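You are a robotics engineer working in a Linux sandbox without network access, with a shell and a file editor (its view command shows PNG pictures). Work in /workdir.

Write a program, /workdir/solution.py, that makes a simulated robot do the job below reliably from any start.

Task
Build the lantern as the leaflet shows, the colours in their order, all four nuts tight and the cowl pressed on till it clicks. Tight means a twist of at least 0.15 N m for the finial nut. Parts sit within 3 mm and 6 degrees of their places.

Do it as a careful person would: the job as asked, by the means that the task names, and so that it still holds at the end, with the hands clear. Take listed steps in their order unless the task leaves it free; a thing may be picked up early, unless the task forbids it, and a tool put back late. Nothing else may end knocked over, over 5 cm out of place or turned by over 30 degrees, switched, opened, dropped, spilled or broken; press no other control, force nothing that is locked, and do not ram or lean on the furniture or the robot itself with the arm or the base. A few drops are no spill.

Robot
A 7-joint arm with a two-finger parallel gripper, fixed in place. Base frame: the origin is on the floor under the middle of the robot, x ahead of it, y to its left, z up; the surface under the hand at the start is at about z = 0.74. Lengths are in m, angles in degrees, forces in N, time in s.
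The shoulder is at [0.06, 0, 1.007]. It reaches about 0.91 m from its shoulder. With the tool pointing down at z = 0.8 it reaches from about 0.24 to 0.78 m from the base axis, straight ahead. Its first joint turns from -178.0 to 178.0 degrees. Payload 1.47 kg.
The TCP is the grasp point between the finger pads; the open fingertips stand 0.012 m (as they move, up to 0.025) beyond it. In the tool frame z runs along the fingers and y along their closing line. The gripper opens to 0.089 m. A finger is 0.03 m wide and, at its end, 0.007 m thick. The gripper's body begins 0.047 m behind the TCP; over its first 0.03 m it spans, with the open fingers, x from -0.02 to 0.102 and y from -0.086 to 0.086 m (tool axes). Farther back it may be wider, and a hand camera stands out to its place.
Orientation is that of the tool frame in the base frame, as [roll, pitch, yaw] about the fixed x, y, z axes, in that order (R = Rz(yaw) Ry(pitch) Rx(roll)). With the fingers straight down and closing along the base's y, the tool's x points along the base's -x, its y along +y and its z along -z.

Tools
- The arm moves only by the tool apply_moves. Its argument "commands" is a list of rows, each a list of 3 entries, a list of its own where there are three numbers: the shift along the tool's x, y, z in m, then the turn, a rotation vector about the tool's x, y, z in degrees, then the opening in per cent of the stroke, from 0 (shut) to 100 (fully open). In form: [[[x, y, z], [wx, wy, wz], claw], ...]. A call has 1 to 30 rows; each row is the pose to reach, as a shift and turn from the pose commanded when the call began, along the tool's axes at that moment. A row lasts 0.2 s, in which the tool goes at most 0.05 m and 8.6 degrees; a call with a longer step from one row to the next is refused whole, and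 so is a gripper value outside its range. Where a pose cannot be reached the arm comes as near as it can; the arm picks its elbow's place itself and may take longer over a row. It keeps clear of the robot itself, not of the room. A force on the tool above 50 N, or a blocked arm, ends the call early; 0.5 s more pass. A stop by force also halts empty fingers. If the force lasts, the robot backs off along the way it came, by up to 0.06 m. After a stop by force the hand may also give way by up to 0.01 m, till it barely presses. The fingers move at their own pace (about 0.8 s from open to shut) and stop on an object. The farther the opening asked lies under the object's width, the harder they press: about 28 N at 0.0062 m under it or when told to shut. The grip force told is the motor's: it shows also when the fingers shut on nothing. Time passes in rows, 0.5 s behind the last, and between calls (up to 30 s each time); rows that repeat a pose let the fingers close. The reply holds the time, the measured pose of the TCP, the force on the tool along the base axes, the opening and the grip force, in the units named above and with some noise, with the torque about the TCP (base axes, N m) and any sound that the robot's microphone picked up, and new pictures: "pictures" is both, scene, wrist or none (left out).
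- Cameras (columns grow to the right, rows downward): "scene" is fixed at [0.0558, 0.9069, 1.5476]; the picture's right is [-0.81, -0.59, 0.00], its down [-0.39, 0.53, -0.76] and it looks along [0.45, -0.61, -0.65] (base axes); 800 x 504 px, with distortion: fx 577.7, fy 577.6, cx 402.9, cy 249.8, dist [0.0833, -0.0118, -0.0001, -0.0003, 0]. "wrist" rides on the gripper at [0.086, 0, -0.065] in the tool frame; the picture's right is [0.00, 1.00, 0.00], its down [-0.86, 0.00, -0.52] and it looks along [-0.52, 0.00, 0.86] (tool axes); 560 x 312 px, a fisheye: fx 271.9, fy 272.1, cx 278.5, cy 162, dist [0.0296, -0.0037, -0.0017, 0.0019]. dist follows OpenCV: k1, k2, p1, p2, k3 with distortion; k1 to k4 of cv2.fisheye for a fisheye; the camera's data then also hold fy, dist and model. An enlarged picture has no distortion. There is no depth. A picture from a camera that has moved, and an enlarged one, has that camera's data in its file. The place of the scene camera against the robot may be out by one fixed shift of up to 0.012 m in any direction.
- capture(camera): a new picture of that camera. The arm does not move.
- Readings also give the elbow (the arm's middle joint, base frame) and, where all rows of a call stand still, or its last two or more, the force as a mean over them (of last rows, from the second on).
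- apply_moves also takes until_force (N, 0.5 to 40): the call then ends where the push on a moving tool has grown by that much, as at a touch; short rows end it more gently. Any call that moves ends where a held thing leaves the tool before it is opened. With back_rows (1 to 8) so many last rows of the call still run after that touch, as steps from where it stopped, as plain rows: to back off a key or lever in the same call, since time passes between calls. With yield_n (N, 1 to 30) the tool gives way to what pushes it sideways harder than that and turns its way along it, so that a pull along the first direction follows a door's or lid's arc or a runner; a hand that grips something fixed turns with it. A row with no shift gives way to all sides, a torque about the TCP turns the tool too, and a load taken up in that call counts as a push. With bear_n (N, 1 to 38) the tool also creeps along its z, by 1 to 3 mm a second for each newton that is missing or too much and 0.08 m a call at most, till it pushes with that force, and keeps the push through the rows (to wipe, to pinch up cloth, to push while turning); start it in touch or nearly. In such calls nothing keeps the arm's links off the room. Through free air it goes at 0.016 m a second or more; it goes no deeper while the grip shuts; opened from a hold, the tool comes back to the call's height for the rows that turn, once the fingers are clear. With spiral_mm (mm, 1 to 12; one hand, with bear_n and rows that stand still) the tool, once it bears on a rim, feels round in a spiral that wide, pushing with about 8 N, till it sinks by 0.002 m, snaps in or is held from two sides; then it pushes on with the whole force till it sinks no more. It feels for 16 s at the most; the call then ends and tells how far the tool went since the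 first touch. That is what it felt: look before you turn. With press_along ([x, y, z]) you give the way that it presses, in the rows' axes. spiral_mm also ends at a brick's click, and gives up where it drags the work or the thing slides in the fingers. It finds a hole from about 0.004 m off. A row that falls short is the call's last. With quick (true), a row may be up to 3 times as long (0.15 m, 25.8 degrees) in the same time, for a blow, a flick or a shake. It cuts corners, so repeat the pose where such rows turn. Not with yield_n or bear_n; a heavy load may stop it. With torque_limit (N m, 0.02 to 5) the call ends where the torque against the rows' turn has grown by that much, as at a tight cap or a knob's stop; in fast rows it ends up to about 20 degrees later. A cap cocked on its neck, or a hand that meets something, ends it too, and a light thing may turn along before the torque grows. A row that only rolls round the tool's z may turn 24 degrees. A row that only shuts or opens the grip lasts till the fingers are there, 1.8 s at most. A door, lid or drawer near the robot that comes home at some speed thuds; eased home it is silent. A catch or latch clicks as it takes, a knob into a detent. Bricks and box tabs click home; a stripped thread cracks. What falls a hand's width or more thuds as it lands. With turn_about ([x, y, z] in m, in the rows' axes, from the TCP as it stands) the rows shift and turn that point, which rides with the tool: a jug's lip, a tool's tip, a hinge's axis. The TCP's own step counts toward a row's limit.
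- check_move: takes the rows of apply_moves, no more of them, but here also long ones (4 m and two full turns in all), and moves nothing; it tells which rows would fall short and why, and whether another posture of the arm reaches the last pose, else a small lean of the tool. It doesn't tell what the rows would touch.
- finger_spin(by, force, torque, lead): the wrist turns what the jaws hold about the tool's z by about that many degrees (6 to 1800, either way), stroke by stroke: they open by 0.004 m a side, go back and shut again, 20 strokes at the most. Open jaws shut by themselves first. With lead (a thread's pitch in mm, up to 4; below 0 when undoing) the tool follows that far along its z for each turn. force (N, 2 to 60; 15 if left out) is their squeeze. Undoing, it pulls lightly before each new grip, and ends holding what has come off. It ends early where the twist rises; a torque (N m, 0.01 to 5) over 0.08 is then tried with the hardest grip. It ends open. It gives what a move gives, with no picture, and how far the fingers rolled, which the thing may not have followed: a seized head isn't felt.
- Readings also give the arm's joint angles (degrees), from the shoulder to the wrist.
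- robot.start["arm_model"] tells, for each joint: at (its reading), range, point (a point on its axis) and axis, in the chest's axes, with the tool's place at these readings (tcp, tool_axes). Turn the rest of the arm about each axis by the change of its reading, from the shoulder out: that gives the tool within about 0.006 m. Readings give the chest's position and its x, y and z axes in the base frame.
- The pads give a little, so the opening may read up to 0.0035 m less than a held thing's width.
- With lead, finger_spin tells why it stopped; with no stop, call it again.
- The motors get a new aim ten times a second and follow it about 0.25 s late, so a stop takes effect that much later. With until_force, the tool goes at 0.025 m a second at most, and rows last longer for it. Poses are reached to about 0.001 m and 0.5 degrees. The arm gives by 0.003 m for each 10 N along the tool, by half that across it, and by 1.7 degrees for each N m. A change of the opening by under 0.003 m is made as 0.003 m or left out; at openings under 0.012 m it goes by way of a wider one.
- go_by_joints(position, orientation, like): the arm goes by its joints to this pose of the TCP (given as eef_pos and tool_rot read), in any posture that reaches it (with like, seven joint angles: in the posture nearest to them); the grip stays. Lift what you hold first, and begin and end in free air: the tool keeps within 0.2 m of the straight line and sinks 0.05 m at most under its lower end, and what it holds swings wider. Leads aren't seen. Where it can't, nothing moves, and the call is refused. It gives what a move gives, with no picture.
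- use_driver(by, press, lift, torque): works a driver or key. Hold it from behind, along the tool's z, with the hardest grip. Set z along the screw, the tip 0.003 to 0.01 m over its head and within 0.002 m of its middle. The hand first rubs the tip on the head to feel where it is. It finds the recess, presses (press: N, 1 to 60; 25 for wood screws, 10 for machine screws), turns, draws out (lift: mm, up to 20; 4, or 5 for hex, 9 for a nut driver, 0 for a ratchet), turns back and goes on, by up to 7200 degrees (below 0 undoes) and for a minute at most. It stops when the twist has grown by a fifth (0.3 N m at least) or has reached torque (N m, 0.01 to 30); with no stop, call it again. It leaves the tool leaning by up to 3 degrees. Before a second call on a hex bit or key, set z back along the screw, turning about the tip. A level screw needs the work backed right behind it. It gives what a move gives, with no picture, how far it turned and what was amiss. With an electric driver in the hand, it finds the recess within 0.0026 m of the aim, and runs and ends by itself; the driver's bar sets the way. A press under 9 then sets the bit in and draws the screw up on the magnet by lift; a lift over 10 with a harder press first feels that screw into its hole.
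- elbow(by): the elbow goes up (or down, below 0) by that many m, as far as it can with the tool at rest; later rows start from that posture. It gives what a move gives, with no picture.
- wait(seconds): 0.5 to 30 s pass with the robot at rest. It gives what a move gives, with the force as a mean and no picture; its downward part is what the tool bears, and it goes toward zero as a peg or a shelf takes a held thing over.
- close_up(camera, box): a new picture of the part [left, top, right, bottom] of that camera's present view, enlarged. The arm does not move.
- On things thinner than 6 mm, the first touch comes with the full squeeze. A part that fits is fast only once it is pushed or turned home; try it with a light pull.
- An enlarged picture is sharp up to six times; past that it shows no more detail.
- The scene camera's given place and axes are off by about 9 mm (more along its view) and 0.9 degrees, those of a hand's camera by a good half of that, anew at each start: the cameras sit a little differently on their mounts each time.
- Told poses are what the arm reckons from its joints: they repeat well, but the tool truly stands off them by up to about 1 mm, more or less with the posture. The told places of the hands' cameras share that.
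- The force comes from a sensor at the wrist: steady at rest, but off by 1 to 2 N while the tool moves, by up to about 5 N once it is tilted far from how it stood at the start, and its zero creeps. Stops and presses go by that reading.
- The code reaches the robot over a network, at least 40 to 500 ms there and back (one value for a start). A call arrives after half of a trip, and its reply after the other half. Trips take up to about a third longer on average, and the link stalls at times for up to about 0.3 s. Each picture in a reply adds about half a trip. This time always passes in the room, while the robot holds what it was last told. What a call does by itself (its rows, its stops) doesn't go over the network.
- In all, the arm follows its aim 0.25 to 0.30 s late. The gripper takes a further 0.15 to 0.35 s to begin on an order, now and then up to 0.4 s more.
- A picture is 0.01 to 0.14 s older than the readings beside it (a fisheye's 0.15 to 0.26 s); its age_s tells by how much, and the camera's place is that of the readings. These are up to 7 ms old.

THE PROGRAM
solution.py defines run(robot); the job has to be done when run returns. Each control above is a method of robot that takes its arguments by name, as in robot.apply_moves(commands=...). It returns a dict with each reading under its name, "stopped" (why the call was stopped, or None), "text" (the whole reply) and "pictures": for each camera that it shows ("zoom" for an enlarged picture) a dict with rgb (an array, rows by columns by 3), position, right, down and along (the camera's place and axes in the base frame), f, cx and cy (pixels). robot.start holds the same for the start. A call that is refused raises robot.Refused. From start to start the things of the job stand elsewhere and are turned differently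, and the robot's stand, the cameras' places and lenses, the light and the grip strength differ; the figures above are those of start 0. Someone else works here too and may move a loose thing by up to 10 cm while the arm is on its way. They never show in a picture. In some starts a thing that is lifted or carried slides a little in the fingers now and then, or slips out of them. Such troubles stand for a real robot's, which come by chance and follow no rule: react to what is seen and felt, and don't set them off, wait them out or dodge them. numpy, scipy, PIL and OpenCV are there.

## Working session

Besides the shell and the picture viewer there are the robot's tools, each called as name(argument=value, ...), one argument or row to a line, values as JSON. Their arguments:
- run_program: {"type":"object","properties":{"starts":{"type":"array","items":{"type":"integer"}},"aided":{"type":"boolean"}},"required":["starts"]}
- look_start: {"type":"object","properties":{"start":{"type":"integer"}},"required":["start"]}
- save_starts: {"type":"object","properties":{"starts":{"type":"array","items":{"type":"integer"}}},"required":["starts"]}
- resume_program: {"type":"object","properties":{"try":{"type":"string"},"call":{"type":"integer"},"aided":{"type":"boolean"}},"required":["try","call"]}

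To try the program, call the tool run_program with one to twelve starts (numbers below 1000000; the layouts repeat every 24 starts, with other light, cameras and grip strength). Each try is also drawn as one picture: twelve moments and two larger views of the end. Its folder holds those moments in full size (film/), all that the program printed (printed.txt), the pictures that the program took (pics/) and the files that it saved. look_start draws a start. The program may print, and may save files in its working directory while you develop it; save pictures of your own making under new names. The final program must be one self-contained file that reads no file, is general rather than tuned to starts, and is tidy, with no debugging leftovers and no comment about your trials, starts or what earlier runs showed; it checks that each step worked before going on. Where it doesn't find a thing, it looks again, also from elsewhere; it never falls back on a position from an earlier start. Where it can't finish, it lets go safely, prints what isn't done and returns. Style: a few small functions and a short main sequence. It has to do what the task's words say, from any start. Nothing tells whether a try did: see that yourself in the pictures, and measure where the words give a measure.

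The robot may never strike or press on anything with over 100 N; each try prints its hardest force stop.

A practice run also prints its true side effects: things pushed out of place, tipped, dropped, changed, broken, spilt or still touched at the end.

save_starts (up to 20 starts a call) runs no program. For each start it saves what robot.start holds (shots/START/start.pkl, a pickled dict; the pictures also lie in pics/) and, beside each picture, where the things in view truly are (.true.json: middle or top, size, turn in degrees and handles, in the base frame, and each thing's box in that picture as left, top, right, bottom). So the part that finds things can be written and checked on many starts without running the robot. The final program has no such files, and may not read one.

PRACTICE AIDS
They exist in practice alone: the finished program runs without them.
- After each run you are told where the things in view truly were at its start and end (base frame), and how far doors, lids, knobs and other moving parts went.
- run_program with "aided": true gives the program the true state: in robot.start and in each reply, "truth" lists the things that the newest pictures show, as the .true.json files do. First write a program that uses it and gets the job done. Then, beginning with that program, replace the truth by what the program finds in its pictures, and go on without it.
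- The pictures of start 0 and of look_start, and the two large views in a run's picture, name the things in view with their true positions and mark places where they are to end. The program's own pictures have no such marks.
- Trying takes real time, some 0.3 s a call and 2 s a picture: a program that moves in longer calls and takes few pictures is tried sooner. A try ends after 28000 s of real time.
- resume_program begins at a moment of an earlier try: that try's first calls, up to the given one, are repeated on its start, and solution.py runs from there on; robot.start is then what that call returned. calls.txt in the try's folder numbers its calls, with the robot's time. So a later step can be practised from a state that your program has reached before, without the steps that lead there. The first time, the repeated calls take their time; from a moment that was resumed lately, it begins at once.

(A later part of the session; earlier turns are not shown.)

View /workdir/runs/070_start154/film.png

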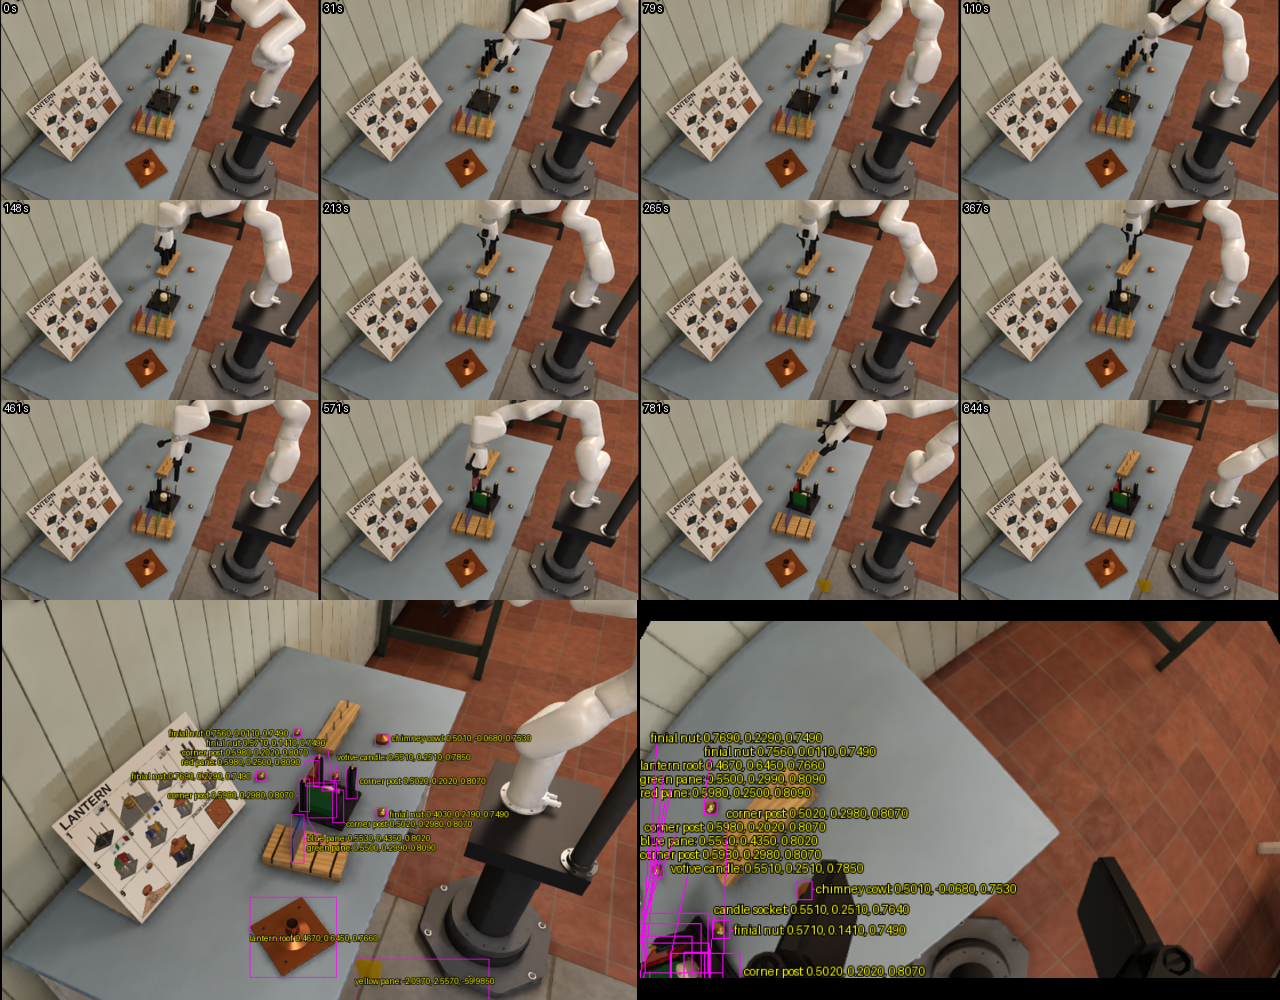

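View /tmp/ends070.png

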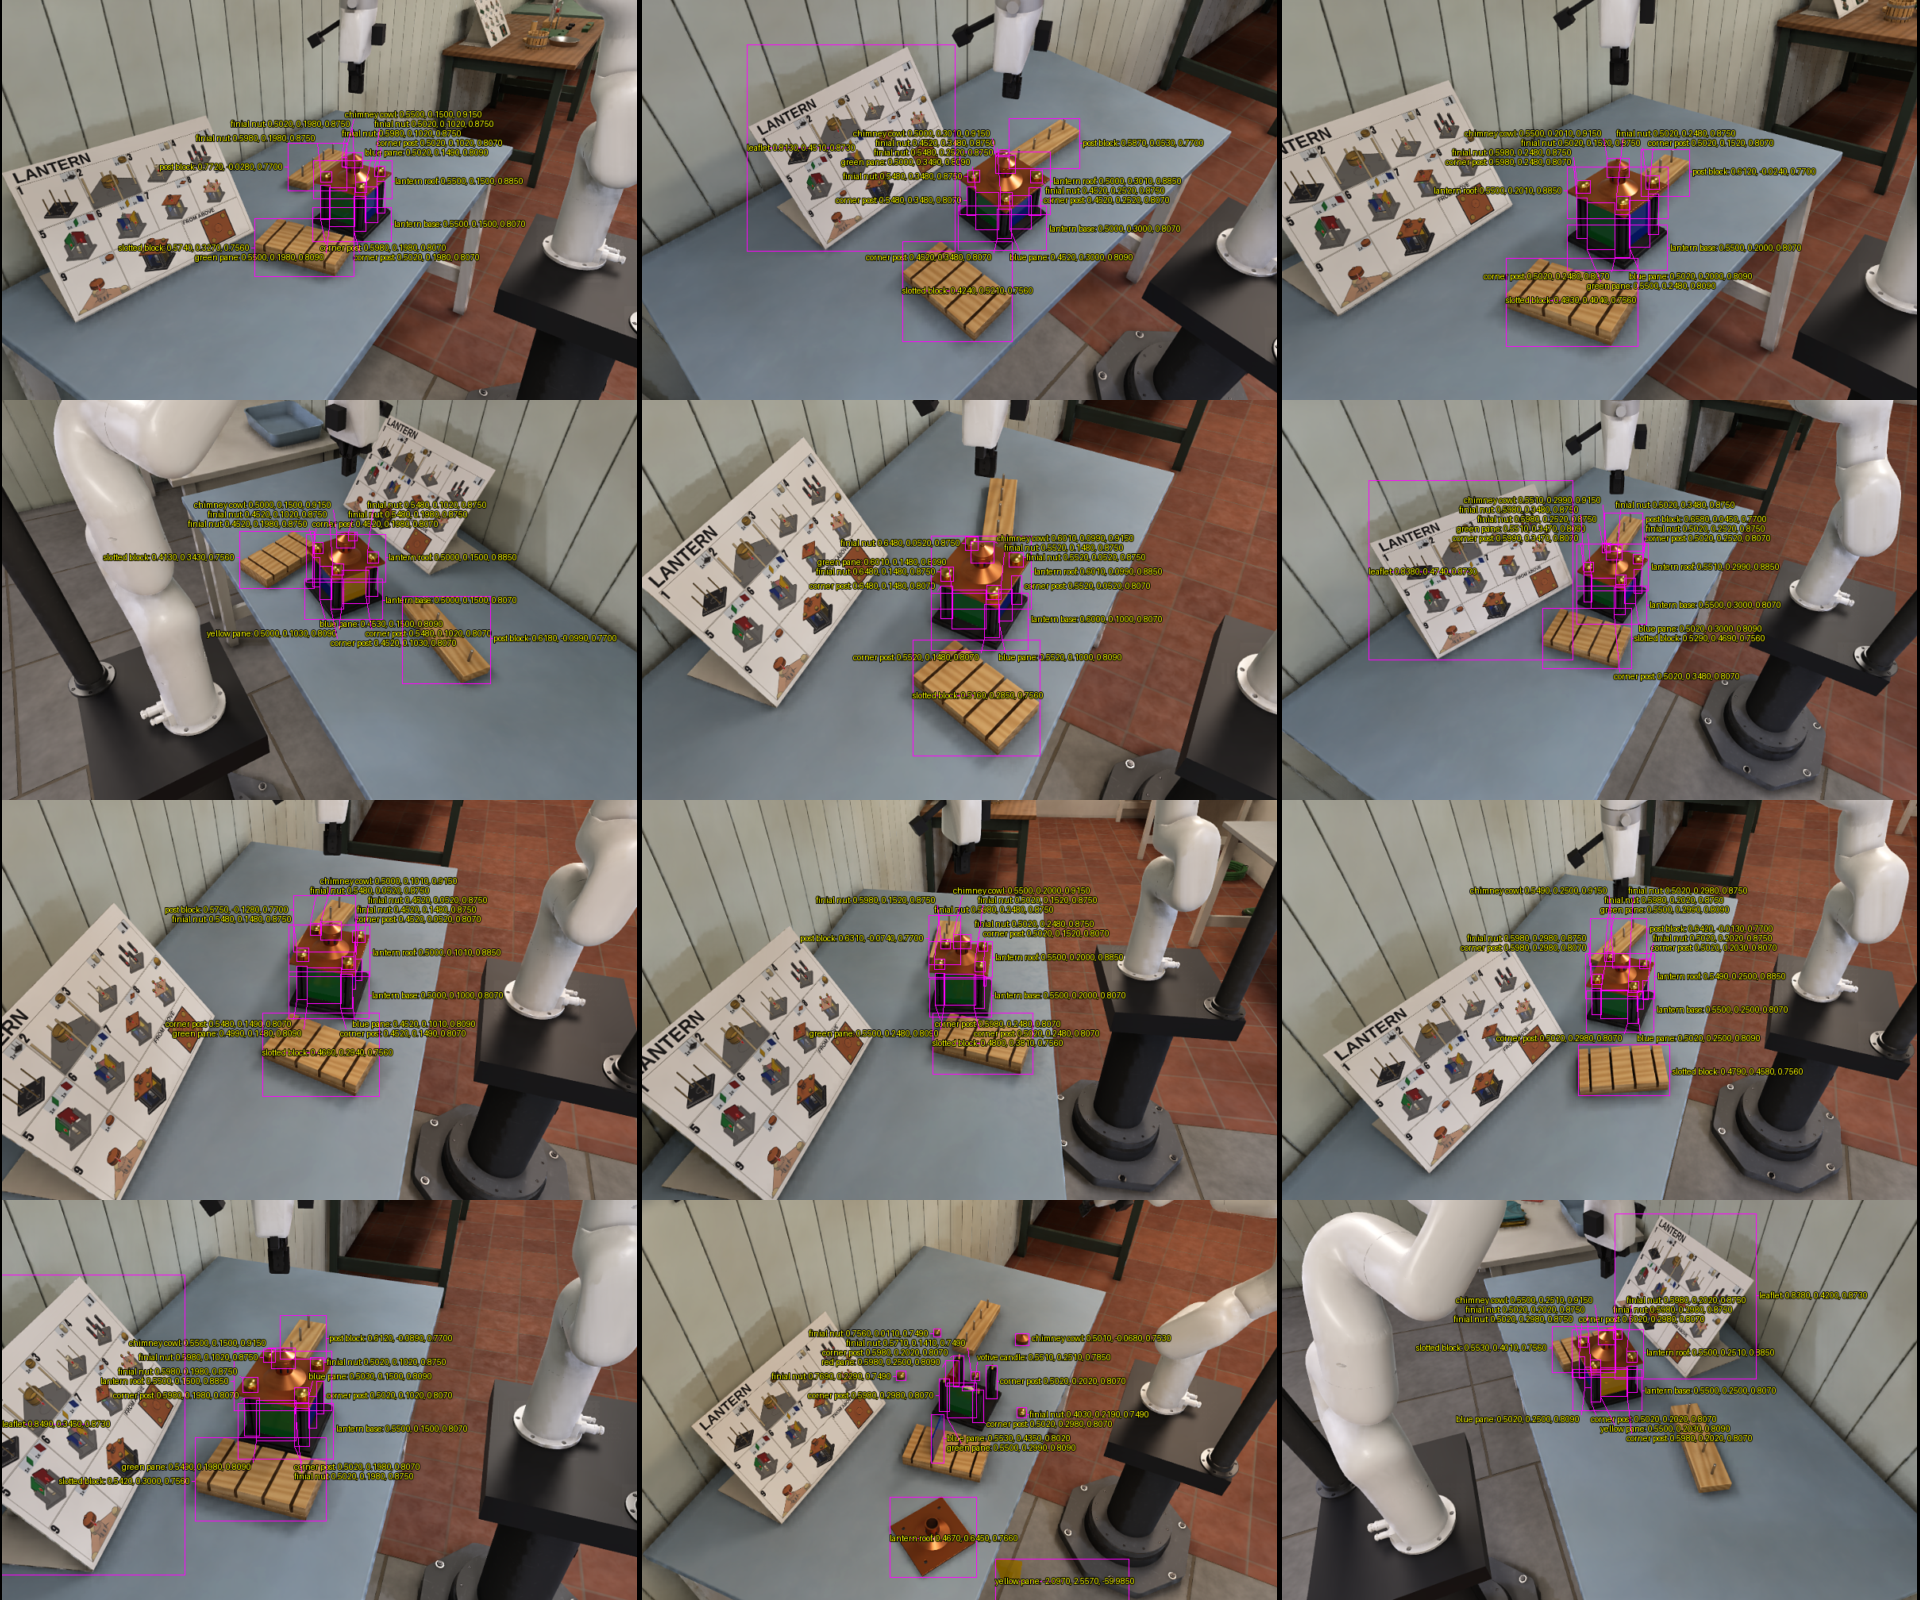

